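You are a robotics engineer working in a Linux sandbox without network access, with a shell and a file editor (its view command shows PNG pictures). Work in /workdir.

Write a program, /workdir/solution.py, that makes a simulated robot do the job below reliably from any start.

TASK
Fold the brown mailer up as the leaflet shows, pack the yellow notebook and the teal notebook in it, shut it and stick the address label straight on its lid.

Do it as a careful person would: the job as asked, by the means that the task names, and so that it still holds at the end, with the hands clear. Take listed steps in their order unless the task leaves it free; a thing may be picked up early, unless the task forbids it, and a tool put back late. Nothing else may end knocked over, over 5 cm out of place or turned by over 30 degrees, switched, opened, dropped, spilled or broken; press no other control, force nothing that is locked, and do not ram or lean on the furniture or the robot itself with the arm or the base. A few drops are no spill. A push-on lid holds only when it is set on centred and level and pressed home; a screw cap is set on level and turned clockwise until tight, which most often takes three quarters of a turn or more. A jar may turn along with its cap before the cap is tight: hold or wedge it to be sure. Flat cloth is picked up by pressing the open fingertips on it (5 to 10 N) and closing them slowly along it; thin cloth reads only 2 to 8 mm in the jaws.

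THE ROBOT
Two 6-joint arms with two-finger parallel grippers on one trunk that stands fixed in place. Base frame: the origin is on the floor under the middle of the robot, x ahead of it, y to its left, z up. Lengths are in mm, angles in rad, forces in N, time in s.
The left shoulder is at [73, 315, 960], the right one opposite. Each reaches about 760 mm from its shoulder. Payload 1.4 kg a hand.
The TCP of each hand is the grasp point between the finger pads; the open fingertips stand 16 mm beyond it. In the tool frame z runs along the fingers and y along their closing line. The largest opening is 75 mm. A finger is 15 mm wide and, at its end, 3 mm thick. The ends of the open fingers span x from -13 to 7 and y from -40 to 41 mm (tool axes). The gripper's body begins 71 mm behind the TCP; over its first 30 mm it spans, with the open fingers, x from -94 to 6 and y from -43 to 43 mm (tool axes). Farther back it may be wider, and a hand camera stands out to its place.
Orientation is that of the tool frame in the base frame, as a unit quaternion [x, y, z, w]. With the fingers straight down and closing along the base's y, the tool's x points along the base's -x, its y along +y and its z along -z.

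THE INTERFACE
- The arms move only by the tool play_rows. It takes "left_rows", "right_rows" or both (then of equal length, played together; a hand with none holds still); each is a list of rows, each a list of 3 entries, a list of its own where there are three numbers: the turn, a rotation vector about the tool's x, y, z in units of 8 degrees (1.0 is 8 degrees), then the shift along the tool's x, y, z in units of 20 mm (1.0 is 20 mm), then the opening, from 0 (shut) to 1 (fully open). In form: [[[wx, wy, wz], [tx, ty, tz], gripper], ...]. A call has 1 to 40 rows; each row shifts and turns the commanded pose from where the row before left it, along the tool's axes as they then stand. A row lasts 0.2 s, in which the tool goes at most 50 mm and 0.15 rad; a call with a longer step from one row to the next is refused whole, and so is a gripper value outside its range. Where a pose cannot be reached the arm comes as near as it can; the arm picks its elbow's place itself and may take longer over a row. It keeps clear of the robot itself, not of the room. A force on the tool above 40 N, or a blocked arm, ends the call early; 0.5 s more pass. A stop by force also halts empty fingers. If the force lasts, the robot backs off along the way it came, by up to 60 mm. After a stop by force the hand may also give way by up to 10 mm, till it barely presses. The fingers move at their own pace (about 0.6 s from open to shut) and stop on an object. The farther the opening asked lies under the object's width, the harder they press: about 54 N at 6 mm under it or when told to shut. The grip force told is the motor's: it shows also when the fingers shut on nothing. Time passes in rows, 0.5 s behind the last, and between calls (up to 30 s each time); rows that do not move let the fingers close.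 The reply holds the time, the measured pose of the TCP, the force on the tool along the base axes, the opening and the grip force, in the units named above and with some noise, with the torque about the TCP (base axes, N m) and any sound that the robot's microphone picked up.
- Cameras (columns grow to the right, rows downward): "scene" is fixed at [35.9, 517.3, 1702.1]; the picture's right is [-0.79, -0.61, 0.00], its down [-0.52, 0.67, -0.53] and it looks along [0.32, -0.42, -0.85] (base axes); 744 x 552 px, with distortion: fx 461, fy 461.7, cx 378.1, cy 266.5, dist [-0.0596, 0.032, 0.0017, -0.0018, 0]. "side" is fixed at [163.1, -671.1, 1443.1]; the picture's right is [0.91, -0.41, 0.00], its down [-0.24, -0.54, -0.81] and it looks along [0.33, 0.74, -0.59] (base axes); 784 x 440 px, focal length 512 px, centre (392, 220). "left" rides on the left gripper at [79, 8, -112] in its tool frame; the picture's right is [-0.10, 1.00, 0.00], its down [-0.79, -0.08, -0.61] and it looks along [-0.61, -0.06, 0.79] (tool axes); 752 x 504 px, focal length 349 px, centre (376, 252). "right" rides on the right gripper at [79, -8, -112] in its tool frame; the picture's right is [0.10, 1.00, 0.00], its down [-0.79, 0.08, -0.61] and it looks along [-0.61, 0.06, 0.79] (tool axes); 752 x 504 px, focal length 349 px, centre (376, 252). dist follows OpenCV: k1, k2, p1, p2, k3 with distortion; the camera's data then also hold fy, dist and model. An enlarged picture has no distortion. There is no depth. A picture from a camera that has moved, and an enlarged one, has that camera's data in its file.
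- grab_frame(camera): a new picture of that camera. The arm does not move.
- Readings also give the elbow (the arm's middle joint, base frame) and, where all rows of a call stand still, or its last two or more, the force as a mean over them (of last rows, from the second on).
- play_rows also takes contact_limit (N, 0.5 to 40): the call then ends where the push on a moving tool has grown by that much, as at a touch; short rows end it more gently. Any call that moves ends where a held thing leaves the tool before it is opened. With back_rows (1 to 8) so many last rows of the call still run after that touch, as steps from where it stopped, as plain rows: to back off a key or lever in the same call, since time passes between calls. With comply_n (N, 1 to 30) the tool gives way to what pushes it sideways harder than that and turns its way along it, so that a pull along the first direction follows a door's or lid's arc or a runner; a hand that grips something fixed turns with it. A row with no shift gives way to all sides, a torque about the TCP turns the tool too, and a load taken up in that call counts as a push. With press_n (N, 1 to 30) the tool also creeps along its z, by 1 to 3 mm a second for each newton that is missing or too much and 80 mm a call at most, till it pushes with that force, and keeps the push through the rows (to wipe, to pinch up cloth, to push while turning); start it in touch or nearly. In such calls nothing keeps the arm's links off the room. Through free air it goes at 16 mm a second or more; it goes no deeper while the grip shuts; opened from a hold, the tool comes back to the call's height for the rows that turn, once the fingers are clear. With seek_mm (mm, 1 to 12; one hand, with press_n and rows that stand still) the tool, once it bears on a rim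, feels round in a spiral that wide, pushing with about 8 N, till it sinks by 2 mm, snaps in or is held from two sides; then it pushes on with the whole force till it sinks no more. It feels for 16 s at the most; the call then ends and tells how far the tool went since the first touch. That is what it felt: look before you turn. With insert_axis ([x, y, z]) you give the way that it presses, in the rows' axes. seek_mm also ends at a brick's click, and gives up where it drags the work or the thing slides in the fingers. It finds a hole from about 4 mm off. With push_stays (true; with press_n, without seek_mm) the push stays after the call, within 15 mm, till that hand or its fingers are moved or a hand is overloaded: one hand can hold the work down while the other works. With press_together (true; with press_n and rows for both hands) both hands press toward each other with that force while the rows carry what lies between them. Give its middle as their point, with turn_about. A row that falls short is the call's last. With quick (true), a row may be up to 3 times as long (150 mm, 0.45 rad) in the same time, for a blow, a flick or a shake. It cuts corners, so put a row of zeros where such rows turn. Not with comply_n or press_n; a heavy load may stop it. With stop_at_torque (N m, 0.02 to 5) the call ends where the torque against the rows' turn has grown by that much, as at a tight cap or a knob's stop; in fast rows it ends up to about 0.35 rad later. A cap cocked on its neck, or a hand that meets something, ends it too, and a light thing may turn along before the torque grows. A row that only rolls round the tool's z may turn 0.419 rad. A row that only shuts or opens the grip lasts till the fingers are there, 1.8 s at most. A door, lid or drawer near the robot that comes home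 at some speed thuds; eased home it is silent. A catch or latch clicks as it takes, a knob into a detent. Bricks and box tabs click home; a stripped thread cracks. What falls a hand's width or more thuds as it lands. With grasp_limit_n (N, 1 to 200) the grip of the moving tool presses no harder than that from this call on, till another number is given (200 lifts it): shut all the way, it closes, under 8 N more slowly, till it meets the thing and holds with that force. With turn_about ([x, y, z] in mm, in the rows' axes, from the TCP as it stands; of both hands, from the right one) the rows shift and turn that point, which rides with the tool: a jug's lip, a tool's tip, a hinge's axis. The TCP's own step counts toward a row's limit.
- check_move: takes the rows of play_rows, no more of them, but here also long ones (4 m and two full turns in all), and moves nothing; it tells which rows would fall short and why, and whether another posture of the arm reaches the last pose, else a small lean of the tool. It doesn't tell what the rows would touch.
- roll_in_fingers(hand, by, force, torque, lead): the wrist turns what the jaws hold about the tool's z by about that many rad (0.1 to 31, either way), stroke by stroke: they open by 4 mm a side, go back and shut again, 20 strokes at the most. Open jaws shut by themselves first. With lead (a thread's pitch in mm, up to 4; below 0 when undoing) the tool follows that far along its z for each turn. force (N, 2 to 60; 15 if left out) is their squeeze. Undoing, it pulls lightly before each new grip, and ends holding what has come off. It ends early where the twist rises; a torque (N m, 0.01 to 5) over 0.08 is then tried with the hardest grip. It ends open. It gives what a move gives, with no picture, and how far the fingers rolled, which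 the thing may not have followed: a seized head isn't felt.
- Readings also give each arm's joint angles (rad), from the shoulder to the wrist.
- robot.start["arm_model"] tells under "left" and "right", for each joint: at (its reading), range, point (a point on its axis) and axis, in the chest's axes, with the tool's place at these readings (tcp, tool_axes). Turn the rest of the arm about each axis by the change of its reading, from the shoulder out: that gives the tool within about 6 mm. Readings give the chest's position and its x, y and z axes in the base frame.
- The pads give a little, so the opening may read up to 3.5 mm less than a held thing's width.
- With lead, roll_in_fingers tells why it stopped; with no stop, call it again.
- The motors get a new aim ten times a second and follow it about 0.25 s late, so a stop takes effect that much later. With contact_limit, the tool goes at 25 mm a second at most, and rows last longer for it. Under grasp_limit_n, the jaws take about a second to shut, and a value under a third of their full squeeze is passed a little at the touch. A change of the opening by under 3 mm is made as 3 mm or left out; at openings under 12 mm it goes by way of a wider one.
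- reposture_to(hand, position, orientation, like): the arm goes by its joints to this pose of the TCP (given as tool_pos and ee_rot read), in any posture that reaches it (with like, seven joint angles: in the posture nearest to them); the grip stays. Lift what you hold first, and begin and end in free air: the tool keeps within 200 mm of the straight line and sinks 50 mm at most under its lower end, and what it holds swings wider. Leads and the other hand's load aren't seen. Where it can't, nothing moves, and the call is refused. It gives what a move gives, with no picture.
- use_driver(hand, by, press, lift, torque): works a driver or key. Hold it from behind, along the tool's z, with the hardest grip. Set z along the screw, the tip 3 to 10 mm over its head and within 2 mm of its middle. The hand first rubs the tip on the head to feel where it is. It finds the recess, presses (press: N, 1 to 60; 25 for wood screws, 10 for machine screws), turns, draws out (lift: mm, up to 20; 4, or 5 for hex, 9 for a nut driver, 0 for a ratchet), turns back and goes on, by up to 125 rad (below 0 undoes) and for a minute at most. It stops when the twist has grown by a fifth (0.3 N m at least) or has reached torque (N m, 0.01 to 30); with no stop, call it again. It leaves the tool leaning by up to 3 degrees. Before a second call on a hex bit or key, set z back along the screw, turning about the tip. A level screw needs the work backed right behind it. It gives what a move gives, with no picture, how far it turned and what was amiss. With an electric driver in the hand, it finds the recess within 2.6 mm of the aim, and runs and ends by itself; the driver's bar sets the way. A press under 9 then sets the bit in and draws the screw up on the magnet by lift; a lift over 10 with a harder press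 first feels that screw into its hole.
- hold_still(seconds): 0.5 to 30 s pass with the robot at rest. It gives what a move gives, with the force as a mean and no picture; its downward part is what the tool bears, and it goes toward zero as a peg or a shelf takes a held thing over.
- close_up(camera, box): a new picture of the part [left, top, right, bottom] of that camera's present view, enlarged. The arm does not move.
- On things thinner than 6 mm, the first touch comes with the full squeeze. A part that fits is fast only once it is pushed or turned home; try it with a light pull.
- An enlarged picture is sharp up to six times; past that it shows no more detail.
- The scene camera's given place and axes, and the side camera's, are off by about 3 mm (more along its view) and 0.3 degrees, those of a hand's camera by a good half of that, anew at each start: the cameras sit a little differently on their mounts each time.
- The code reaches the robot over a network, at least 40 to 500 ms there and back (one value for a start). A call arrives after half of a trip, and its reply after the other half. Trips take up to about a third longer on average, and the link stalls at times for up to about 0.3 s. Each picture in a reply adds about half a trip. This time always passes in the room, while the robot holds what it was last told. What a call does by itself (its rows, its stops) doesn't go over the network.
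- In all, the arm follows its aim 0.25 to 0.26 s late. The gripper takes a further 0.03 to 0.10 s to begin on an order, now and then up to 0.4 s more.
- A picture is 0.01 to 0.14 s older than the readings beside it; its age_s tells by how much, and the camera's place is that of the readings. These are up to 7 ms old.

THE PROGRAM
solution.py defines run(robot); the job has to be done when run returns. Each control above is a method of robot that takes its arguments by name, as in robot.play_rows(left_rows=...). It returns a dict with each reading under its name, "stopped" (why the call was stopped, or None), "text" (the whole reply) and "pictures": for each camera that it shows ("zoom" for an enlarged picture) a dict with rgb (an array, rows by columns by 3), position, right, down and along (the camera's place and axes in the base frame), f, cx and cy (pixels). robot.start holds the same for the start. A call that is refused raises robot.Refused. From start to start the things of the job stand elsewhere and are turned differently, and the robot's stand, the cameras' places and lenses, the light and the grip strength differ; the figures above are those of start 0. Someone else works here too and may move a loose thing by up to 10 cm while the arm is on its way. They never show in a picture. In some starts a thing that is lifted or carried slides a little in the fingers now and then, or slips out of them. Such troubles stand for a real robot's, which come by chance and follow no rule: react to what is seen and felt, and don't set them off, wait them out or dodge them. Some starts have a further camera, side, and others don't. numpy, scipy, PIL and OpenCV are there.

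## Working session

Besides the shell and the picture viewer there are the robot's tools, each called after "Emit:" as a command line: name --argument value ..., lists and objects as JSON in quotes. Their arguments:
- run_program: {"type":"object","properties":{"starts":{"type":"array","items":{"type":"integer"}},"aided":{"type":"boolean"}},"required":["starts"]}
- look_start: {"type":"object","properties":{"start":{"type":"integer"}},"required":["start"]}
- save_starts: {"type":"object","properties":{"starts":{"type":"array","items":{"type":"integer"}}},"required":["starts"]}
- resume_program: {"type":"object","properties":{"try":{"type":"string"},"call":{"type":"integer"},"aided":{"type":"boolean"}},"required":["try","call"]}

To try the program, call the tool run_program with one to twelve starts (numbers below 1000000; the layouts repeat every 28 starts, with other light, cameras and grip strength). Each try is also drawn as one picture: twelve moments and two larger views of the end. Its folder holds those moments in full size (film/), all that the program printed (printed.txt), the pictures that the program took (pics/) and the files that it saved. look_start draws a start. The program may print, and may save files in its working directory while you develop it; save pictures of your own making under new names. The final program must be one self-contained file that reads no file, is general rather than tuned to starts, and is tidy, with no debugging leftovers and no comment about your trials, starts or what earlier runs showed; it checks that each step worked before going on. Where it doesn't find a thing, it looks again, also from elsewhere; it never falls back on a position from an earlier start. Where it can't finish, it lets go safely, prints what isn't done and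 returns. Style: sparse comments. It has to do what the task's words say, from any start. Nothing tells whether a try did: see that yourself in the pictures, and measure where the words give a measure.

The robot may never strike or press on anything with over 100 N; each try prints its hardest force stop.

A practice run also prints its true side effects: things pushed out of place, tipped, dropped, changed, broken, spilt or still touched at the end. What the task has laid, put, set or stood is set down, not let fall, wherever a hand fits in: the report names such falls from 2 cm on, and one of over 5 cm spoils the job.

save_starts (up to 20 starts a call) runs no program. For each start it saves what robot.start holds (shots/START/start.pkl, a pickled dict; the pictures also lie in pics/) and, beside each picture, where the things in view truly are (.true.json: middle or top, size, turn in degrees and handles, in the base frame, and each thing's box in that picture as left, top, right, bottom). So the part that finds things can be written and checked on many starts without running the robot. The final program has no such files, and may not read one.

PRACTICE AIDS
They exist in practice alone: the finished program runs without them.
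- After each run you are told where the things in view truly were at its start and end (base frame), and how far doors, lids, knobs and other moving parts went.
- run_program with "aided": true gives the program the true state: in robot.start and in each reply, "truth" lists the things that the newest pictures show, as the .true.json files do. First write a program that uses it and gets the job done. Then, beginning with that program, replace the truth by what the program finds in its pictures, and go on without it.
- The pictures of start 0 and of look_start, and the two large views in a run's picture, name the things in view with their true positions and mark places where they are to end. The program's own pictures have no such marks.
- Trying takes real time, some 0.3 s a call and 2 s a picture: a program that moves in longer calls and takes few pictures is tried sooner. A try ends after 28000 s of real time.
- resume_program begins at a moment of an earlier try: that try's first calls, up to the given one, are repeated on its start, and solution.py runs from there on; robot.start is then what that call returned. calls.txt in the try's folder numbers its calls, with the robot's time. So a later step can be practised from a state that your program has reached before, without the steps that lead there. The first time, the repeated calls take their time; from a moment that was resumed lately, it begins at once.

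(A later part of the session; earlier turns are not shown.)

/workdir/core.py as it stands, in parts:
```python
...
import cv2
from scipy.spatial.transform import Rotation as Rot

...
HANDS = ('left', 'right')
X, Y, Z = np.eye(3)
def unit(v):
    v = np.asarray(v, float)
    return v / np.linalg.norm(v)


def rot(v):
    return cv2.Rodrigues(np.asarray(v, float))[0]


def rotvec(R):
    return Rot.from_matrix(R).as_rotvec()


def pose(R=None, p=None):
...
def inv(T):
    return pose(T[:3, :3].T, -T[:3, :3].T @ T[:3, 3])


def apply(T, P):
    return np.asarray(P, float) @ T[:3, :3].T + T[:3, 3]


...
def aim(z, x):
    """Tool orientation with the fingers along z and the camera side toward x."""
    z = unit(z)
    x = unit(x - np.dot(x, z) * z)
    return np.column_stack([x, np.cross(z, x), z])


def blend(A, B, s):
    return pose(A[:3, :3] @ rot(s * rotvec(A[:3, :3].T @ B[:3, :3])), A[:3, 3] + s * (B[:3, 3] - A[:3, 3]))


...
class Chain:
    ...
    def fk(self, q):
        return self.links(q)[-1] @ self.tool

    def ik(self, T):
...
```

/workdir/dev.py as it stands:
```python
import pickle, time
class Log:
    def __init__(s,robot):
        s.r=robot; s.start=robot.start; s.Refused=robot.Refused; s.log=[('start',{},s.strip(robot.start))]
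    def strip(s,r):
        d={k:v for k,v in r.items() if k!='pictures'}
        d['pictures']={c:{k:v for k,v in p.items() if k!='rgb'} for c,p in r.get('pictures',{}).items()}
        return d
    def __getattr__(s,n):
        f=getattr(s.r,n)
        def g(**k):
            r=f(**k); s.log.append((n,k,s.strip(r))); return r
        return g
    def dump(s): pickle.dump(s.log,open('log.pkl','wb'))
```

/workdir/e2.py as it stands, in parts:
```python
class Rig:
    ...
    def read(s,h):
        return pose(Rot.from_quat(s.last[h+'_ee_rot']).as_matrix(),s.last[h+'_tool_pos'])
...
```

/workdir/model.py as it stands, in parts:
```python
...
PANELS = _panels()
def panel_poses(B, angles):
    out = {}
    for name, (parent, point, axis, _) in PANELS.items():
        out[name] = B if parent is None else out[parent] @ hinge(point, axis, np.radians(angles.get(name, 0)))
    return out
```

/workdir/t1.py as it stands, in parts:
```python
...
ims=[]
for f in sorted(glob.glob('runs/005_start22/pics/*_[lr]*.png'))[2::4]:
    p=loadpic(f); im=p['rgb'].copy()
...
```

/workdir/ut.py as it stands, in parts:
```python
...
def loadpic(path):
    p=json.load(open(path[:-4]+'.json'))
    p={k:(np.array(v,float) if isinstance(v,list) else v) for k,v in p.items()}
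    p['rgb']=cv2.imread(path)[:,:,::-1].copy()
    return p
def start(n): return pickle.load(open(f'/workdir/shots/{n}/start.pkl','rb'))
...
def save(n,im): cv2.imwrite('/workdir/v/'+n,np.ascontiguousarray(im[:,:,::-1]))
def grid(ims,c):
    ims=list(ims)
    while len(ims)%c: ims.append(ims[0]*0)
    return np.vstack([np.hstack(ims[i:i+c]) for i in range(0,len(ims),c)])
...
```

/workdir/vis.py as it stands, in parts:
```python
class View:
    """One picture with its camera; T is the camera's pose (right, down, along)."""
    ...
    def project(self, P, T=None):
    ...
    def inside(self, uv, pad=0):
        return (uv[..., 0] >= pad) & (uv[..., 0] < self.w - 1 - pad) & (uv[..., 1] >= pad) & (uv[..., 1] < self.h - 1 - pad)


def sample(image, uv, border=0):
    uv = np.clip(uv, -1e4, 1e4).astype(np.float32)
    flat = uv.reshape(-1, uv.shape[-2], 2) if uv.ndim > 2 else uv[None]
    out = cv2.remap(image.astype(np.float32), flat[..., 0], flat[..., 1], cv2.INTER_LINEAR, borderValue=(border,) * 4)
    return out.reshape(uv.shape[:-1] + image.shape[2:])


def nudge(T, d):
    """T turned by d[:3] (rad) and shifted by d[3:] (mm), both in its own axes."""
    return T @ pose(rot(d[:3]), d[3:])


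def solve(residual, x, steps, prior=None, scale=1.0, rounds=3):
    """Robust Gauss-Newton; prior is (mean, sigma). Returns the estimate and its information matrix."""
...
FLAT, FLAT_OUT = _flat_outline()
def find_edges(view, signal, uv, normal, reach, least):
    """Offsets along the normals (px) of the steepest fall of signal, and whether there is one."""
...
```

```bash
cd /workdir
cat > arm.py <<'E'


class Arm(Chain):
    """An arm with a model of how its true pose differs from its readings."""
    MASS = np.array([0, 1.47, 0.98, 0.47, 0.4, 0.65])
    CENTRES = np.array([[0, 0, 0], [20, 0, 132], [142, 0, 318], [285, 0, 270], [265, 0, 240], [262, 0, 175.]])
    FLEX = np.radians([0, 0.07, 0.08, 0.38, 0.9, 0])
    PLAY = np.radians([0.135, 0.02, 0, 0, 0, 0.035])
    SIGMA = np.r_[np.radians([1.2, 1, 1, 2.5, 2.5, 2.5, 1.2, 1.2, 0.01]), 6, 6, 4, np.radians([0.15] * 3), 2, 2, 2]

    def __init__(self, hand, reading):
        super().__init__(hand)
        self.hand = hand
        self.errors = np.zeros(18)
        self.way = np.zeros(6)
        self.q = None
        self.update(reading)
        self.cmd, self.grip = self.read.copy(), 1.0
        self.mount = inv(self.read) @ View(reading['pictures'][hand]).T

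    def update(self, reading):
        h = self.hand
        self.read = pose(Rot.from_quat(reading[h + '_ee_rot']).as_matrix(), reading[h + '_tool_pos'])
        self.width, self.force = reading[h + '_gripper_width'], np.array(reading[h + '_wrist_force'])
        q = self.ik(self.read)[0]
        if self.q is not None:
            self.way = np.clip(self.way + (q - self.q) / 0.003, -1, 1)
        self.q = q

    def sag(self, q):
        links = np.array(self.links(q))
        R, t = links[:, :3, :3], links[:, :3, 3]
        at = np.einsum('nij,nj->ni', R, self.points) + t
        centres = np.einsum('nij,nj->ni', R, self.base + self.CENTRES) + t
        mass = np.cumsum(self.MASS[::-1])[::-1]
        moment = np.cumsum((centres * self.MASS[:, None])[::-1], 0)[::-1] - mass[:, None] * at
        return self.FLEX * 9.81e-3 * (np.cross(moment, -Z) * np.einsum('nij,nj->ni', R, self.axes)).sum(1)

    def stand(self, errors):
        return nudge(pose(None, self.base), errors[6:12]) @ pose(None, -self.base)

    def loaded(self):
        return self.q + self.sag(self.q) - self.PLAY * self.way

    def true(self, q=None, errors=None):
        """The tool's true pose for loaded joint angles (the present ones if none are given)."""
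        e = self.errors if errors is None else errors
        return self.stand(e) @ self.fk((self.loaded() if q is None else q) + e[:6])

    def camera(self, q=None, errors=None):
        return nudge(self.true(q, errors) @ self.mount, (self.errors if errors is None else errors)[12:])

    def joints_for(self, T):
        q = self.ik(inv(self.stand(self.errors)) @ T)[0] - self.errors[:6]
        return q - self.sag(q)

    def aimed(self):
        q = self.ik(self.cmd)[0]
        return self.true(q + self.sag(q))

    def slack(self, T):
        T = inv(self.stand(self.errors)) @ T
        q, over = self.ik(T)
        q = q - self.errors[:6]
        return min(np.min(q - self.LO), np.min(self.HI - q), -over / 100)


class Rig:
    """Moves both arms along paths of true poses."""

    def __init__(self, robot):
        self.robot, self.reply = robot, robot.start
        self.arms = {h: Arm(h, robot.start) for h in HANDS}

    def __getitem__(self, hand):
        return self.arms[hand]

    def send(self, aims, **options):
        """aims: per hand, one (commanded pose, opening) for each row."""
        n = len(next(iter(aims.values())))
        for i in range(0, n, 40):
            rows = {}
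            for h, seq in aims.items():
                arm, rows[h + '_rows'] = self[h], []
                for T, g in seq[i:i + 40]:
                    D = inv(arm.cmd) @ T
                    rows[h + '_rows'].append([(rotvec(D[:3, :3]) / np.radians(8)).tolist(), (D[:3, 3] / 20).tolist(), float(g)])
                    arm.cmd, arm.grip = T, g
            self.take(self.robot.play_rows(**rows, **options))
            if self.reply['stopped']:
                for h in aims:
                    self[h].cmd = self[h].read.copy()
                return False
        return True

    def take(self, reply):
        self.reply = reply
        for arm in self.arms.values():
            arm.update(reply)

    def follow(self, paths, step=12.0, turn=0.1, rest=0, **options):
        """paths: per hand, equally many stations, each a true pose or (pose, opening); straight between them."""
        now = {h: (self[h].aimed(), self[h].grip) for h in paths}
        aims = {h: [] for h in paths}
        for stations in zip(*paths.values()):
            goal = {h: s if isinstance(s, tuple) else (s, now[h][1]) for h, s in zip(paths, stations)}
            gaps = [inv(now[h][0]) @ goal[h][0] for h in paths]
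            n = max(1, *(int(np.ceil(max(np.linalg.norm(D[:3, 3]) / step, np.linalg.norm(rotvec(D[:3, :3])) / turn) - 1e-3)) for D in gaps))
            for h in paths:
                (A, ga), (B, gb), arm = now[h], goal[h], self[h]
                aims[h] += [(arm.fk(arm.joints_for(blend(A, B, k / n))), ga + (gb - ga) * k / n) for k in range(1, n + 1)]
            now = goal
        return self.send({h: a + a[-1:] * rest for h, a in aims.items()}, **options)

    def go(self, hand, *stations, **options):
        return self.follow({hand: stations}, **options)

    def swing(self, goals, rest=0):
        """Through free air by the joints; goals: per hand, (true pose, opening)."""
        ends = {h: (self[h].ik(self[h].cmd)[0], self[h].joints_for(T)) for h, (T, _) in goals.items()}
        n = 1
        for h, (a, b) in ends.items():
            way = [self[h].fk(a + (b - a) * s) for s in np.linspace(0, 1, 9)]
            for A, B in zip(way, way[1:]):
                D = inv(A) @ B
                n = max(n, int(np.ceil(8 * max(np.linalg.norm(D[:3, 3]) / 36, np.linalg.norm(rotvec(D[:3, :3])) / 0.14))))
        return self.send({h: [(self[h].fk(a + (b - a) * min(k / n, 1)), goals[h][1]) for k in range(1, n + rest + 1)]
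                          for h, (a, b) in ends.items()})

    def jaws(self, hand, opening, **options):
        return self.send({hand: [(self[hand].cmd, opening)]}, **options)
E
cat > t6.py <<'E'
for f in ('core','model','vis','arm'): exec(open(f+'.py').read())
import pickle
from ut import start
np.set_printoptions(precision=2)
data=pickle.load(open('runs/005_start22/cal.pkl','rb')); s=start(22)
f=348.9;cc=np.array([375.5,251.5])
def proj(P,T):
    C=(P-T[:3,3])@T[:3,:3]; return C[:,:2]/C[:,2:]*f+cc
out={}
for h in HANDS:
    a=Arm(h,s); D=[d for d in data if d['h']==h]; prev=None
    a.mount=pose(np.array([[-.0995*a.s,.995,0],[-.7872,-.0787*a.s,-.6117],[-.6087,-.0609*a.s,.7911]]).T,[79.1,7.9*a.s,-112.5]); print(inv(a.mount)@Arm(h,s).mount)
    for d in D:
        q=a.ik(d['C0']@inv(a.mount))[0]; d['ql']=q+a.sag(q)-a.PLAY*(np.sign(q-prev) if prev is not None else 0); prev=q
    res=lambda x:np.concatenate([((proj(apply(d['B'],d['P']),a.camera(d['ql'],x))-d['tgt'])*d['n']).sum(1)[::3] for d in D])
    x=np.zeros(18)
    for sc in (20,5,1): x,H=solve(res,x,a.SIGMA*1e-3,(np.zeros(18),a.SIGMA),scale=sc)
    print(np.std(res(x)),x/a.SIGMA); out[h]=np.round(x,5).tolist()
open('cal22.py','w').write('CAL='+repr(out)+'\n')
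E
python3 t6.py
```

```text
[[ 1.    0.   -0.   -0.62]
 [-0.    1.   -0.    0.29]
 [ 0.    0.    1.   -0.19]
 [ 0.    0.    0.    1.  ]]
0.5340099509804156 [-0.04 -0.23  0.36  0.6   0.45  0.35  0.31 -1.03  0.    1.14 -0.6  -0.61 -0.7   0.03  0.04 -0.19  1.06  0.06]
[[ 1.   -0.   -0.   -1.14]
 [ 0.    1.   -0.   -0.01]
 [ 0.    0.    1.    0.02]
 [ 0.    0.    0.    1.  ]]
0.4808153889930961 [ 0.76 -0.55 -0.1  -1.16  0.93  1.06  0.09 -0.48  0.01 -1.53  0.07  0.12 -0.06  0.23 -0.    1.31  0.34 -1.02]
```

```bash
cd /workdir; cat > exp.py <<'E'
def run(robot):
    robot=Log(robot)
    try: body(robot)
    finally: robot.dump()
def setup(robot):
    rig=Rig(robot)
    for h in HANDS: rig[h].errors=np.array(CAL[h])
    return rig
def zoom(robot,cam,P,half,pics):
    v=View(pics[cam]); u=v.project(P); k=half*v.f[0]/np.linalg.norm(P-v.T[:3,3])
    return robot.close_up(camera=cam,box=[int(max(0,u[0]-k*1.3)),int(max(0,u[1]-k)),int(min(v.w,u[0]+k*1.3)),int(min(v.h,u[1]+k))])
E
cat > e3.py <<'E'
def body(robot):
    rig=setup(robot); pics=robot.start['pictures']
    rig.swing({h:(pose(aim(-Z,-X),[250,400*rig[h].s,1000]),1) for h in HANDS})
    zoom(robot,'scene',np.array([520,13,760]),220,pics)
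    p=np.array([600,-20,900.]); d=unit(p-pics['scene']['position']); z=unit(X-(X@d)*d); out=[]
    for x in (-d,np.cross(d,z),-np.cross(d,z)):
        T=pose(aim(z,x),p); print(rig['right'].slack(T))
        if rig['right'].slack(T)<0: continue
        for g in (1,0):
            rig.swing({'right':(T,g)},rest=4)
            zoom(robot,'scene',apply(T,[0,0,-70]),115,pics); out.append(rig['right'].true())
            zoom(robot,'scene',apply(T,[0,0,-20]),50,pics); out.append(rig['right'].true())
    pickle.dump(out,open('T.pkl','wb'))
E
cat core.py model.py vis.py arm.py cal22.py dev.py exp.py e3.py > solution.py
```

```text
(no output)
```

Emit:
run_program --starts '[22]'

```text
start 22: the program ran to its end; ended at 25 s after 14 calls; force stops 0; side effects: none; picture: runs/006_start22/film.png
truly, at the start (base frame, mm): brown mailer middle [450.0, 13.0, 761.0], turned -83.0 degrees; yellow notebook middle [465.0, 356.0, 815.0], turned -180.0 degrees; brown mailer inside top [454.0, 14.0, 763.0], turned -83.0 degrees; teal notebook middle [451.0, 302.0, 815.0], turned -180.0 degrees; address label middle [583.0, -292.0, 835.0], turned -88.0 degrees; brown mailer left front ear middle [351.0, 125.0, 761.0], turned to -0.0 degrees (shut 90.0, open 0.0); brown mailer left inner wall middle [429.0, 189.0, 761.0], turned to 0.0 degrees (shut 90.0, open 0.0); brown mailer left wall top middle [432.0, 162.0, 761.0], turned to 0.0 degrees (shut 90.0, open 0.0); brown mailer left outer wall middle [435.0, 135.0, 761.0], turned to 0.0 degrees (shut 90.0, open 0.0); brown mailer front wall middle [364.0, 3.0, 761.0], turned to 0.0 degrees (shut 90.0, open 0.0); brown mailer right front ear middle [379.0, -118.0, 761.0], turned to -0.0 degrees (shut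 90.0, open 0.0); sample holder middle [458.0, 329.0, 776.0], turned -105.0 degrees; brown mailer left back ear middle [520.0, 145.0, 761.0], turned to 0.0 degrees (shut 90.0, open 0.0); brown mailer right outer wall middle [464.0, -108.0, 761.0], turned to 0.0 degrees (shut 90.0, open 0.0); brown mailer right wall top middle [467.0, -136.0, 761.0], turned to 0.0 degrees (shut 90.0, open 0.0); brown mailer right inner wall middle [470.0, -162.0, 761.0], turned to 0.0 degrees (shut 90.0, open 0.0)
truly, at the end (base frame, mm): brown mailer middle [459.0, 36.0, 762.0], turned -83.0 degrees; yellow notebook middle [465.0, 356.0, 815.0], turned -180.0 degrees; brown mailer inside top [463.0, 36.0, 763.0], turned -83.0 degrees; teal notebook middle [451.0, 302.0, 815.0], turned -180.0 degrees; address label middle [583.0, -292.0, 835.0], turned -88.0 degrees; brown mailer right lid wing middle [644.0, -47.0, 762.0], turned to 0.0 degrees (shut 90.0, open 0.0); brown mailer right back ear middle [559.0, -75.0, 762.0], turned to 0.0 degrees (shut 90.0, open 0.0); brown mailer lid middle [630.0, 56.0, 762.0], turned to 0.0 degrees (shut 90.0, open 0.0); brown mailer back wall middle [545.0, 46.0, 762.0], turned to 0.0 degrees (shut 90.0, open 0.0); brown mailer right outer wall middle [474.0, -86.0, 762.0], turned to 0.0 degrees (shut 90.0, open 0.0); brown mailer tuck flap middle [710.0, 66.0, 762.0], turned to 0.0 degrees (shut 90.0, open 0.0); brown mailer right wall top middle [477.0, -113.0, 762.0], turned to 0.0 degrees (shut 90.0, open 0.0); brown mailer right inner wall middle [480.0, -139.0, 762.0], turned to 0.0 degrees (shut 90.0, open 0.0); brown mailer left lid wing middle [620.0, 160.0, 762.0], turned to 0.0 degrees (shut 90.0, open 0.0); brown mailer left back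 ear middle [529.0, 168.0, 762.0], turned to 0.0 degrees (shut 90.0, open 0.0); brown mailer right front ear middle [389.0, -96.0, 762.0], turned to 0.0 degrees (shut 90.0, open 0.0)
truly, parts that move: brown mailer left front ear turns from 90 (shut) to 0 (open) degrees: -0 at the start, -0 to -0 on the way, -0 at the end; brown mailer left inner wall turns from 90 (shut) to 0 (open) degrees: 0 at the start, 0 to 0 on the way, 0 at the end; brown mailer left wall top turns from 90 (shut) to 0 (open) degrees: 0 at the start, 0 to 0 on the way, 0 at the end; brown mailer left outer wall turns from 90 (shut) to 0 (open) degrees: 0 at the start, 0 to 0 on the way, 0 at the end; brown mailer front wall turns from 90 (shut) to 0 (open) degrees: 0 at the start, 0 to 0 on the way, 0 at the end; brown mailer right front ear turns from 90 (shut) to 0 (open) degrees: -0 at the start, -0 to -0 on the way, 0 at the end; brown mailer left back ear turns from 90 (shut) to 0 (open) degrees: 0 at the start, 0 to 0 on the way, 0 at the end; brown mailer right outer wall turns from 90 (shut) to 0 (open) degrees: 0 at the start, 0 to 0 on the way, 0 at the end
-0.6334296404730622
0.4049977857572733
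0.02391824603104009
```

```bash
cd /workdir; cat > t7.py <<'E'
for f in ('core','model','vis','arm'): exec(open(f+'.py').read())
from ut import loadpic,save,grid,glob,pickle
run='runs/006_start22'
fs=sorted(glob.glob(run+'/pics/*zoom.png')); Ts=pickle.load(open(run+'/T.pkl','rb'))
B=pose(rot(Z*np.radians(-83)),[450,13,761.5]); v=View(loadpic(fs[0]))
dark=cv2.morphologyEx(((v.light<85)&(v.warm<12)).astype(np.uint8),cv2.MORPH_OPEN,np.ones((6,6)))
v.hidden=cv2.dilate(dark,np.ones((7,7))).astype(np.float32)
P=apply(B,FLAT); N=FLAT_OUT@B[:3,:3].T; T=v.T.copy()
for reach in (20,12,8,5,3,2):
    uv=v.project(P,T); n=v.project(P+N,T)-uv; t=v.project(P+np.cross(Z,N),T)-uv
    nn=np.c_[t[:,1],-t[:,0]]; nn*=np.sign((nn*n).sum(1))[:,None]/np.linalg.norm(nn,axis=1)[:,None]
    d,ok=find_edges(v,v.warm,uv,nn,reach,6); ok&=v.inside(uv,3); tgt=(uv+d[:,None]*nn)[ok]
    res=lambda x:((v.project(P[ok],nudge(T,x))-tgt)*nn[ok]).sum(1)
    x,H=solve(res,np.zeros(6),[1e-4]*3+[.05]*3,(np.zeros(6),[.005]*3+[2,2,4]),scale=max(reach*.5,1)); e=res(x);T=nudge(T,x)
print(np.std(e),inv(v.T)@T)
ims=[]
for f,Tt in zip(fs[1:],Ts):
    v=View(loadpic(f)); k=len(ims)%2; s=[.5,.2][k]; z0=[-190,-70][k]
    u,w=np.meshgrid(np.arange(500),np.arange(500)); a=(w-250)*s; z=z0+u*s
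    im=sample(v.rgb,v.project(apply(Tt,np.stack([a,0*a,z],-1)),T)); im=np.clip(255*(im/255).clip(0)**.55,0,255).astype(np.uint8)
    g=[20,10][k]
    for zz in range(-200,60,g):
        uu=int((zz-z0)/s); cv2.putText(im,str(zz),(uu-10,12),0,.35,(255,0,0))
        for aa in range(-120,121,g): cv2.circle(im,(uu,int(250+aa/s)),1,(255,0,0) if aa and zz else (0,255,0),-1)
    for aa in range(-120,121,g): cv2.putText(im,str(aa),(0,int(254+aa/s)),0,.35,(255,0,0))
    ims.append(im)
save('a.jpg',grid(ims,4))
E
python3 t7.py
```

```text
0.4057233299008624 [[ 1.   0.  -0.   2.5]
 [-0.   1.   0.  -0.8]
 [ 0.  -0.   1.  -1.3]
 [ 0.   0.   0.   1. ]]
```

View /workdir/v/a.jpg

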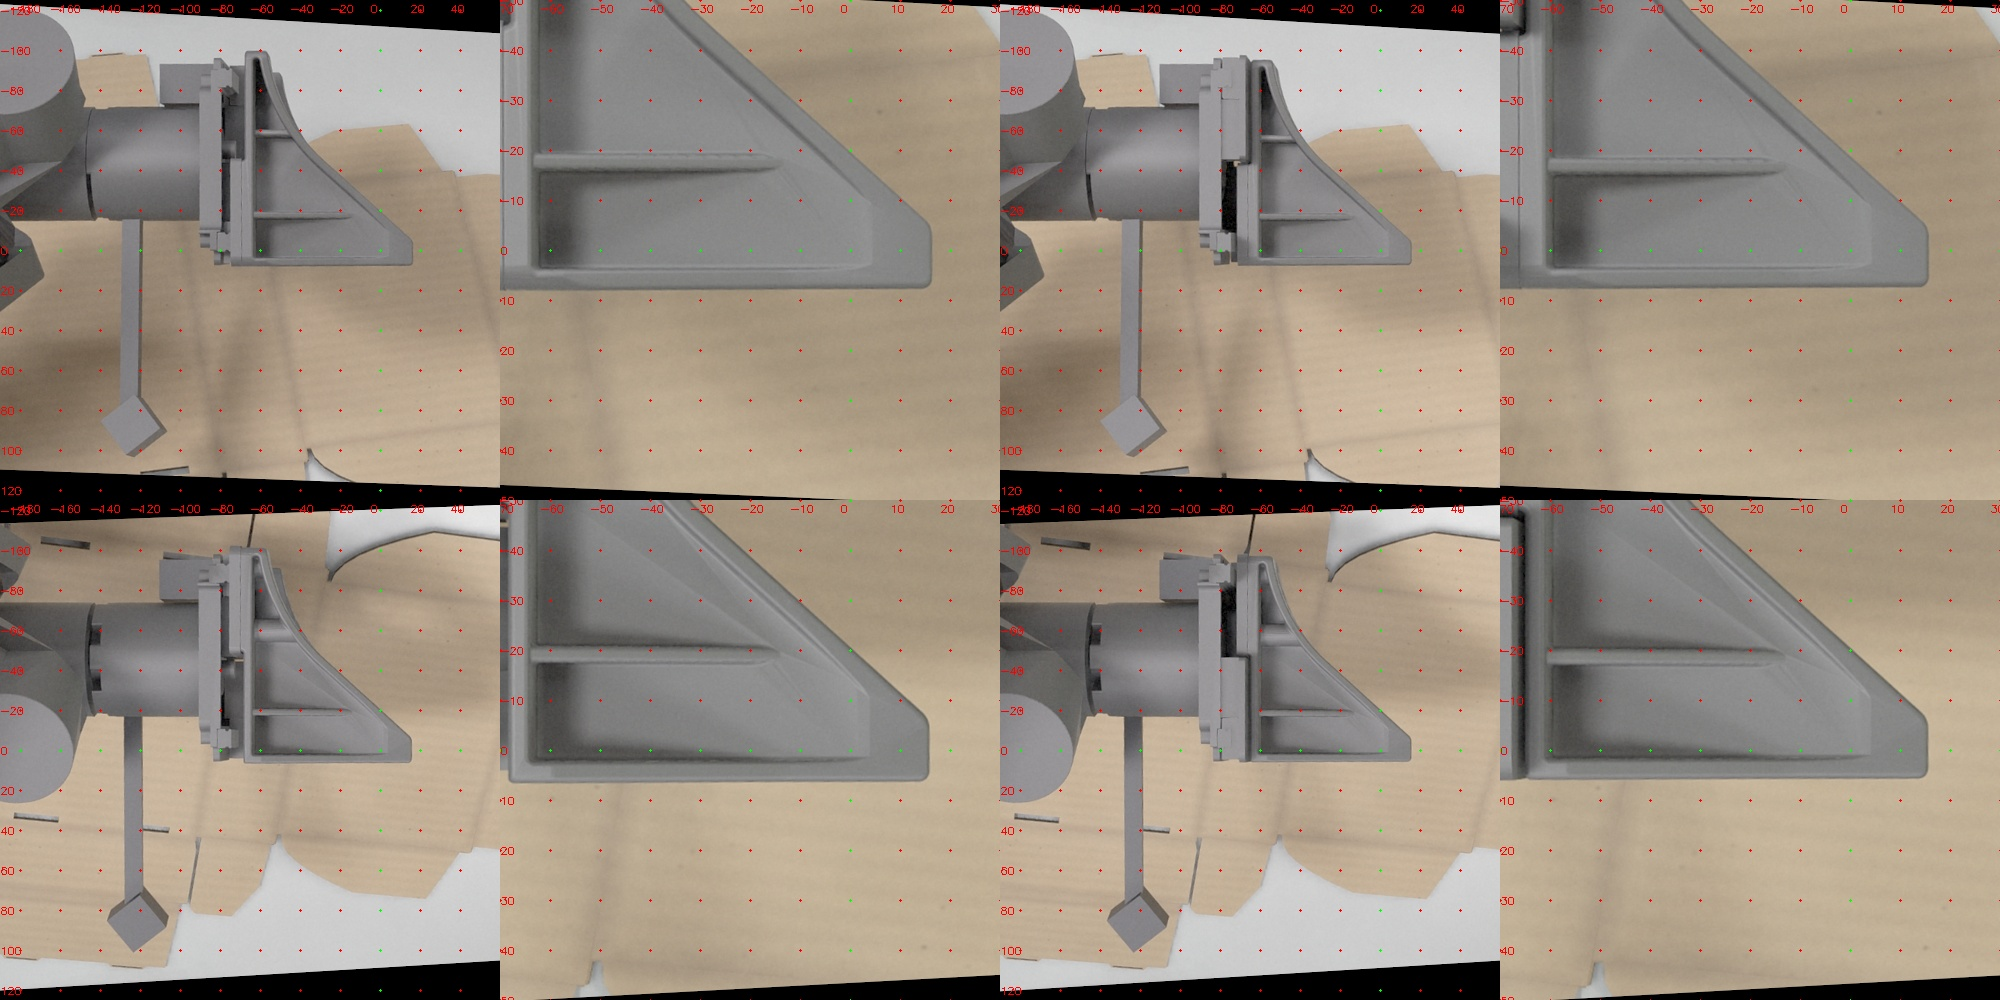

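```bash
cd /workdir; cat > t8.py <<'E'
for f in ('core','model','vis','arm','cal22'): exec(open(f+'.py').read())
from ut import loadpic,save,grid,glob,pickle,start
fs=sorted(glob.glob('runs/005_start22/pics/*_[lr]*.png'))[2:]
ims=[]
for i in (10,2,38,36):
    f=fs[i]; h='left' if 'left' in f else 'right'; a=Arm(h,start(22)); v=View(loadpic(f))
    T=nudge(a.mount,np.array(CAL[h])[12:])
    u,w=np.meshgrid(np.arange(900),np.arange(500)); s=.2; y=(u-450)*s; z=25-w*s
    im=sample(v.rgb,v.project(np.stack([6.5+0*y,y,z],-1),T)); im=np.clip(255*(im/255).clip(0)**.55,0,255).astype(np.uint8)
    for zz in range(-70,21,10):
        cv2.putText(im,str(zz),(0,int((25-zz)/s)+4),0,.4,(255,0,0))
        for aa in range(-80,81,10): cv2.circle(im,(int(450+aa/s),int((25-zz)/s)),1,(255,0,0) if aa and zz else (0,255,0),-1)
    for aa in range(-80,81,10): cv2.putText(im,str(aa),(int(440+aa/s),12),0,.4,(255,0,0))
    ims.append(im)
save('a.jpg',grid(ims,2))
E
python3 t8.py
```

```text
(no output)
```

View /workdir/v/a.jpg

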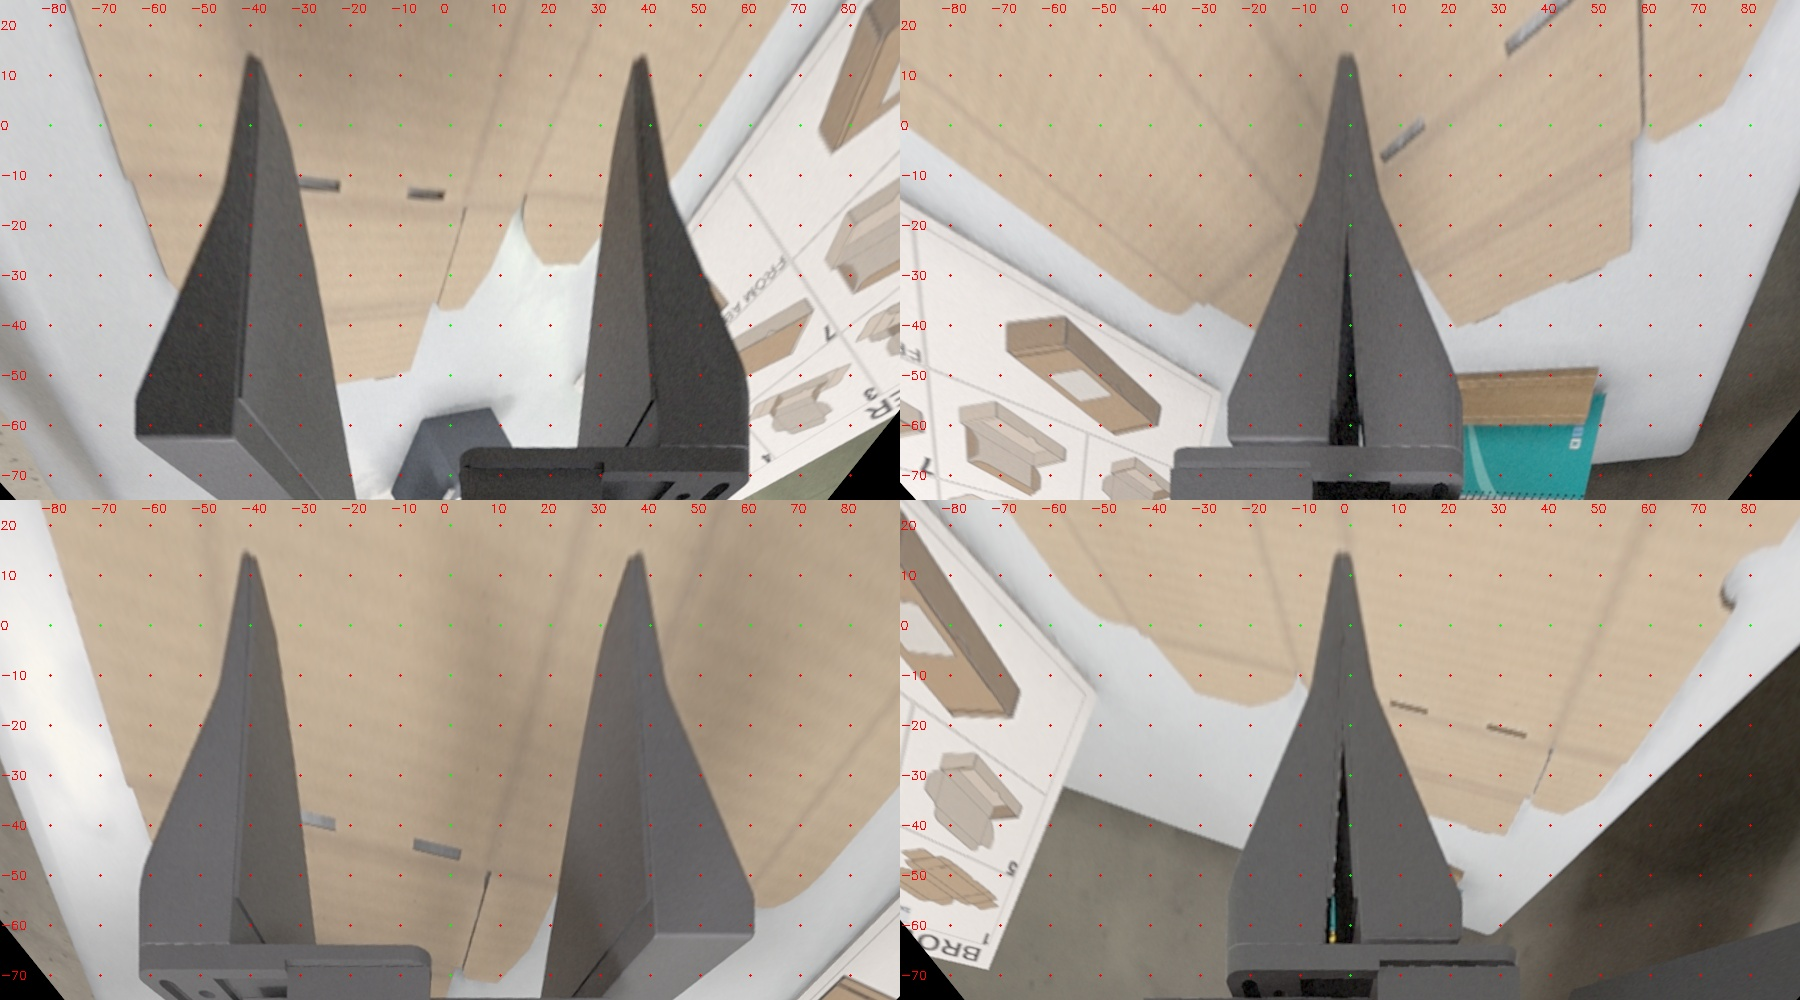

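```bash
cd /workdir
cat > solid.py <<'E'


class Solid:
    """A convex body: its faces, and points along its edges."""

    def __init__(self, corners, step=9.0):
        corners = np.asarray(corners, float)
        hull = ConvexHull(corners)
        self.corners = corners[hull.vertices]
        self.faces = np.unique(np.round(hull.equations, 4), axis=0)
        points = [self.corners]
        for i, (tri, near) in enumerate(zip(hull.simplices, hull.neighbors)):
            for k, j in enumerate(near):
                if j > i and hull.equations[i, :3] @ hull.equations[j, :3] < 0.999:
                    a, b = corners[np.delete(tri, k)]
                    points.append(np.linspace(a, b, int(np.linalg.norm(b - a) / step) + 2)[1:-1])
        self.points = np.vstack(points)
        self.centre = (corners.min(0) + corners.max(0)) / 2
        self.radius = np.linalg.norm(corners - self.centre, axis=1).max()

    def distance(self, P):
        return (P @ self.faces[:, :3].T + self.faces[:, 3]).max(-1)


def block(xs, ys, zs, step=14.0):
    return Solid([(x, y, z) for x in xs for y in ys for z in zs], step)


def drum(a, b, r):
    a, b = np.array(a, float), np.array(b, float)
    u = unit(np.cross(b - a, [0.3, 0.5, 0.8]))
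    v = np.cross(unit(b - a), u)
    return Solid([p + r * (u * np.cos(t) + v * np.sin(t)) for p in (a, b) for t in np.arange(10) * np.pi / 5], 25)


def _finger(s):
    cuts = [(16, -6, 1.8), (-12, -31, 6.3), (-45, -64, 20.5), (-56, -93, 23.5), (-70, -93, 23.5)]
    return [Solid([(x, s * y, z) for z, x0, t in pair for x in (x0, 6.5) for y in (0, t)], 5 + 3 * i)
            for i, pair in enumerate(zip(cuts, cuts[1:]))]


FINGERS = {s: _finger(s) for s in (1, -1)}
PALM = [block((-94, 6.5), (-43, 43), (-92, -64)), drum((-44, 0, -92), (-44, 0, -200), 31), block((-94, -70), (-15, 15), (-111, -92))]
CAMERA = {s: [block((70, 101), (8 * s - 13, 8 * s + 13), (-139, -106)), block((-16, 72), (8 * s - 6, 8 * s + 6), (-131, -119))] for s in (1, -1)}
WRIST = [drum((280, 0, 250), (358, 0, 250), 36), drum((265, -38, 324), (265, 38, 324), 36), block((265, 345), (-32, 32), (260, 345), 25)]
FOREARM = block((10, 250), (-32, 32), (285, 358), 25)


def hand_solids(arm, T, opening, q=None):
    """The hand at true pose T, with its wrist and forearm, as (solid, pose) pairs."""
    parts = [(f, T @ pose(None, [0, s * 37.5 * opening, 0])) for s in (1, -1) for f in FINGERS[s]]
    parts += [(p, T) for p in PALM + CAMERA[arm.s]]
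    links = arm.links(arm.ik(T)[0] if q is None else q)
    at = pose(None, arm.base)
    return parts + [(w, links[3] @ at) for w in WRIST] + [(FOREARM, links[2] @ at)]


def gap(first, second, far=40.0):
    """About the least distance between two sets of (solid, pose); far if it is more than that."""
    if not first or not second:
        return far
    ca, cb = (np.array([T[:3, :3] @ s.centre + T[:3, 3] for s, T in parts]) for parts in (first, second))
    apart = np.linalg.norm(ca[:, None] - cb, axis=2) - np.add.outer([s.radius for s, _ in first], [s.radius for s, _ in second])
    for k in np.argsort(apart, axis=None):
        i, j = divmod(k, len(second))
        if apart[i, j] >= far:
            break
        (a, A), (b, B) = first[i], second[j]
        D = inv(B) @ A
        far = min(far, b.distance(apply(D, a.points)).min(), a.distance(apply(inv(D), b.points)).min())
    return far


def lowest(parts):
    return min((s.corners @ T[2, :3]).min() + T[2, 3] for s, T in parts)


CARD = {k: Solid([p + d * Z for p in v[3] for d in (-1.5, 1.5)], 6) for k, v in PANELS.items()}


def card_solids(B, angles, skip=()):
    return [(CARD[k], T) for k, T in panel_poses(B, angles).items() if k not in skip]
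E
sed -i 's/^from scipy.spatial.transform import Rotation as Rot/from scipy.spatial import ConvexHull\nfrom scipy.spatial.transform import Rotation as Rot/' core.py
cat >> exp.py <<'E'
SHORT={'front wall':'front','back wall':'back','lid':'lid','tuck flap':'tuck'}
for _s,_t in (('right','R'),('left','L')):
    SHORT.update({_s+' '+a:b+_t for a,b in (('front ear','fear'),('back ear','bear'),('outer wall','outer'),('wall top','top'),('inner wall','inner'),('lid wing','wing'))})
def tru(reply):
    B=None; A={}
    for t in reply.get('truth',[]):
        if t['name']=='brown mailer': B=(t['centre'],t['yaw'],t['tilt'])
        elif t['name'][13:] in SHORT: A[SHORT[t['name'][13:]]]=t['now']
    return B,A
def say(rig,tag,hand=None,r=None):
    B,A=tru(r or rig.reply); s=f"{tag} t={rig.reply['t']:.0f} B={B} "+' '.join(f'{k}={v:.0f}' for k,v in A.items() if abs(v)>.9)
    for h in ([hand] if isinstance(hand,str) else hand or []):
        a=rig[h]; s+=f" |{h[0]} err={a.read[:3,3]-a.cmd[:3,3]} F={a.force} w={a.width}"
    if rig.reply['stopped']: s+=' STOP '+str(rig.reply['stopped'])
    if 'sound' in rig.reply['text']: s+=' '+str([l for l in rig.reply['text'].split('\n') if 'sound' in l])
    print(s)
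def at(R,p,tip=(0,0,16)): return pose(R,np.asarray(p,float)-R@np.asarray(tip,float))
def lean(d,deg): return -Z*np.cos(np.radians(deg))+unit(d)*np.sin(np.radians(deg))
E
cat > e4.py <<'E'
def body(robot):
    rig=setup(robot); pics=robot.start['pictures']
    B=pose(rot(Z*np.radians(-83)),[450,13,761.5])
    def shot():
        return zoom(robot,'scene',apply(B,[0,-10,30]),150,pics)
    RL=aim(lean(X,25),-X); 
    RR=aim(lean(Y,35),X); tip=(0,37.5*np.sign(RR[2,1]*-1),16); print(RR,tip)
    arc=lambda a,r,x=55: B@at(RR,[x,-62.5-r*np.cos(np.radians(a)),r*np.sin(np.radians(a))],tip)
    L0=B@at(RL,[-65,30,40]); R0=B@at(RR,[55,-120,30],tip)
    print(rig['left'].slack(L0),rig['right'].slack(R0),[round(gap(hand_solids(rig['left'],B@at(RL,[-65,30,0]),0),hand_solids(rig['right'],arc(a,46),1))) for a in (0,60,120,150)])
    rig.swing({'left':(pose(None,60*Z)@L0,0),'right':(pose(None,60*Z)@R0,1)})
    rig.follow({'left':[L0],'right':[R0]})
    for z in (10,4,2,0,-2,-4,-6):
        rig.go('left',B@at(RL,[-65,30,z]),rest=3); say(rig,f'hold {z}','left'); print((inv(B)@rig['left'].true()@[0,0,16,1])[:3])
    for z in (8,2,0,-2,-3):
        rig.go('right',B@at(RR,[55,-120,z],tip),rest=3); say(rig,f'down {z}','right'); print((inv(B)@rig['right'].true()@[*tip,1])[:3])
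    for y in (-113,-110,-107):
        rig.go('right',B@at(RR,[55,y,-2],tip),rest=3); say(rig,f'in {y}','right'); print((inv(B)@rig['right'].true()@[*tip,1])[:3])
    shot()
    for a in (5,10,20,40,60):
        rig.go('right',arc(a,43),step=3,rest=3); say(rig,f'arc {a}','right')
    say(rig,'pic',None,shot())
    for top in (60,90,115,140):
        rig.go('right',*[arc(a,41) for a in np.arange(60,top+1,5)],step=8,rest=3); say(rig,f'arc {top}','right')
        say(rig,'pic',None,shot())
        rig.go('right',*[arc(a,41) for a in np.arange(top,19,-10)],step=8,rest=3); say(rig,f'back','right')
        say(rig,'pic',None,robot.grab_frame(camera='scene'))
    rig.take(robot.hold_still(seconds=10)); say(rig,'pic',None,robot.grab_frame(camera='scene'))
E
cat > mk.sh <<'E'
cat core.py model.py vis.py arm.py solid.py cal22.py dev.py exp.py $@ > solution.py
E
sh mk.sh e4.py
```

```text
(no output)
```

Emit:
run_program --starts '[22]' --aided true

```text
start 22: the program ran to its end; ended at 88 s after 42 calls; force stops 0; side effects: sampler is still touched; picture: runs/007_start22/film.png
truly, at the start (base frame, mm): brown mailer middle [450.0, 13.0, 761.0], turned -83.0 degrees; yellow notebook middle [465.0, 356.0, 815.0], turned -180.0 degrees; brown mailer inside top [454.0, 14.0, 763.0], turned -83.0 degrees; teal notebook middle [451.0, 302.0, 815.0], turned -180.0 degrees; address label middle [583.0, -292.0, 835.0], turned -88.0 degrees; brown mailer left front ear middle [351.0, 125.0, 761.0], turned to -0.0 degrees (shut 90.0, open 0.0); brown mailer left inner wall middle [429.0, 189.0, 761.0], turned to 0.0 degrees (shut 90.0, open 0.0); brown mailer left wall top middle [432.0, 162.0, 761.0], turned to 0.0 degrees (shut 90.0, open 0.0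); brown mailer left outer wall middle [435.0, 135.0, 761.0], turned to 0.0 degrees (shut 90.0, open 0.0); brown mailer front wall middle [364.0, 3.0, 761.0], turned to 0.0 degrees (shut 90.0, open 0.0); brown mailer right front ear middle [379.0, -118.0, 761.0], turned to -0.0 degrees (shut 90.0, open 0.0); sample holder middle [458.0, 329.0, 776.0], turned -105.0 degrees; brown mailer left back ear middle [520.0, 145.0, 761.0], turned to 0.0 degrees (shut 90.0, open 0.0); brown mailer right outer wall middle [464.0, -108.0, 761.0], turned to 0.0 degrees (shut 90.0, open 0.0); brown mailer right wall top middle [467.0, -136.0, 761.0], turned to 0.0 degrees (shut 90.0, open 0.0); brown mailer right inner wall middle [470.0, -162.0, 761.0], turned to 0.0 degrees (shut 90.0, open 0.0)
truly, at the end (base frame, mm): brown mailer middle [450.0, 13.0, 761.0], turned -83.0 degrees; yellow notebook middle [465.0, 356.0, 815.0], turned -180.0 degrees; brown mailer inside top [454.0, 14.0, 763.0], turned -83.0 degrees; teal notebook middle [451.0, 302.0, 815.0], turned -180.0 degrees; address label middle [583.0, -292.0, 835.0], turned -88.0 degrees; brown mailer left outer wall middle [436.0, 135.0, 761.0], turned to 0.0 degrees (shut 90.0, open 0.0); brown mailer front wall middle [364.0, 3.0, 762.0], turned to -0.0 degrees (shut 90.0, open 0.0); brown mailer left back ear middle [521.0, 145.0, 762.0], turned to 0.0 degrees (shut 90.0, open 0.0); brown mailer right front ear middle [379.0, -118.0, 762.0], turned to 0.0 degrees (shut 90.0, open 0.0); brown mailer left wall top middle [433.0, 162.0, 762.0], turned to -0.0 degrees (shut 90.0, open 0.0); brown mailer back wall middle [536.0, 23.0, 761.0], turned to 0.0 degrees (shut 90.0, open 0.0); brown mailer left inner wall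 middle [430.0, 189.0, 762.0], turned to -0.0 degrees (shut 90.0, open 0.0); brown mailer right outer wall middle [464.0, -108.0, 762.0], turned to -0.0 degrees (shut 90.0, open 0.0); brown mailer left front ear middle [351.0, 125.0, 761.0], turned to 0.0 degrees (shut 90.0, open 0.0); brown mailer right wall top middle [467.0, -136.0, 761.0], turned to -0.0 degrees (shut 90.0, open 0.0); brown mailer left lid wing middle [611.0, 137.0, 761.0], turned to 0.0 degrees (shut 90.0, open 0.0)
truly, parts that move: brown mailer left front ear turns from 90 (shut) to 0 (open) degrees: -0 at the start, -0 to -0 on the way, 0 at the end; brown mailer left inner wall turns from 90 (shut) to 0 (open) degrees: 0 at the start, 0 to 0 on the way, -0 at the end; brown mailer left wall top turns from 90 (shut) to 0 (open) degrees: 0 at the start, 0 to 0 on the way, -0 at the end; brown mailer left outer wall turns from 90 (shut) to 0 (open) degrees: 0 at the start, 0 to 0 on the way, 0 at the end; brown mailer front wall turns from 90 (shut) to 0 (open) degrees: 0 at the start, 0 to 0 on the way, -0 at the end; brown mailer right front ear turns from 90 (shut) to 0 (open) degrees: -0 at the start, -0 to -0 on the way, 0 at the end; brown mailer left back ear turns from 90 (shut) to 0 (open) degrees: 0 at the start, 0 to 0 on the way, 0 at the end; brown mailer right outer wall turns from 90 (shut) to 0 (open) degrees: 0 at the start, 0 to 0 on the way, -0 at the end
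3.0, 0)  |r err=[0.7 1.7 2.2] F=[0.4 0.8 0.9] w=75.1
[  53.7 -118.7    4.3]
down 0 t=23 B=([450.0, 13.0, 761.0], -83.0, 0)  |r err=[0.2 1.2 1.6] F=[0.8 0.1 0.9] w=75.1
[  54.2 -119.3    1.7]
down -2 t=24 B=([450.0, 13.0, 761.0], -83.0, 0)  |r err=[0.5 1.1 3.2] F=[-0.1 -0.3  2.5] w=74.7
[  54.2 -119.2    1.3]
down -3 t=26 B=([450.0, 13.0, 761.0], -83.0, 0)  |r err=[0.3 1.3 4.2] F=[-0.3 -0.9  3.9] w=74.7
[  54.2 -119.2    1.3]
in -113 t=28 B=([450.0, 13.0, 761.0], -83.0, 0)  |r err=[-5.5  0.1  3.4] F=[-4.1 -2.   4.4] w=75.1
[  54.2 -118.8    1.5]
in -110 t=30 B=([450.0, 13.0, 761.0], -83.0, 0)  |r err=[-8.  -0.   3.2] F=[-5.2 -1.5  4.8] w=75.1
[  53.6 -118.9    1.5]
in -107 t=31 B=([450.0, 13.0, 761.0], -83.0, 0)  |r err=[-10.5  -0.2   2.8] F=[-6.5 -3.1  5.4] w=75.1
[  53.6 -118.7    1.2]
arc 5 t=34 B=([450.0, 13.0, 761.0], -83.0, 0)  |r err=[-3.8 -1.   0.1] F=[-1.  -1.8  0.9] w=75.1
arc 10 t=36 B=([450.0, 13.0, 761.0], -83.0, 0)  |r err=[-2.9  0.4 -2. ] F=[-0.5 -0.1 -0.9] w=75.1
arc 20 t=38 B=([450.0, 13.0, 761.0], -83.0, 0)  |r err=[-2.8  0.2 -4. ] F=[ 0.2 -0.1 -1.2] w=75.1
arc 40 t=40 B=([450.0, 13.0, 761.0], -83.0, 0)  |r err=[-2.3 -0.3 -4.3] F=[-0.3 -0.3 -1.4] w=75.1
arc 60 t=43 B=([450.0, 13.0, 761.0], -83.0, 0)  |r err=[-1.9 -0.2 -2.8] F=[-0.1 -0.6 -1.2] w=75.1
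pic t=43 B=([450.0, 13.0, 761.0], -83.0, 0) 
arc 60 t=45 B=([450.0, 13.0, 761.0], -83.0, 0)  |r err=[-2.5 -0.4 -0.9] F=[-1.8 -0.2 -0.2] w=75.1
pic t=45 B=([450.0, 13.0, 761.0], -83.0, 0) 
back t=48 B=([450.0, 13.0, 761.0], -83.0, 0)  |r err=[1.6 1.2 2.7] F=[ 0.7 -0.9  0.6] w=75.1
pic t=48 B=([450.0, 13.0, 761.0], -83.0, 0) 
arc 90 t=52 B=([450.0, 13.0, 761.0], -83.0, 0)  |r err=[-1.7 -0.1  0.6] F=[-1.9 -1.2 -0.7] w=75.1
pic t=52 B=([450.0, 13.0, 761.0], -83.0, 0) 
back t=56 B=([450.0, 13.0, 761.0], -83.0, 0)  |r err=[1.9 1.2 2. ] F=[0.5 0.1 1.2] w=75.1
pic t=56 B=([450.0, 13.0, 761.0], -83.0, 0) 
arc 115 t=61 B=([450.0, 13.0, 761.0], -83.0, 0)  |r err=[-1.4  0.5  1.3] F=[-1.1 -1.6 -0.3] w=75.1
pic t=61 B=([450.0, 13.0, 761.0], -83.0, 0) 
back t=65 B=([450.0, 13.0, 761.0], -83.0, 0)  |r err=[1.5 1.8 2.7] F=[ 0.1 -0.3  1.4] w=75.1
pic t=65 B=([450.0, 13.0, 761.0], -83.0, 0) 
arc 140 t=71 B=([450.0, 13.0, 761.0], -83.0, 0)  |r err=[-2.3  0.5  4.4] F=[-4.3 -2.5  2.2] w=75.1
pic t=71 B=([450.0, 13.0, 761.0], -83.0, 0) 
back t=76 B=([450.0, 13.0, 761.0], -83.0, 0)  |r err=[1.  1.6 2.2] F=[-0.3  0.1  0.9] w=75.1
pic t=76 B=([450.0, 13.0, 761.0], -83.0, 0) 
pic t=87 B=([450.0, 13.0, 761.0], -83.0, 0)
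```

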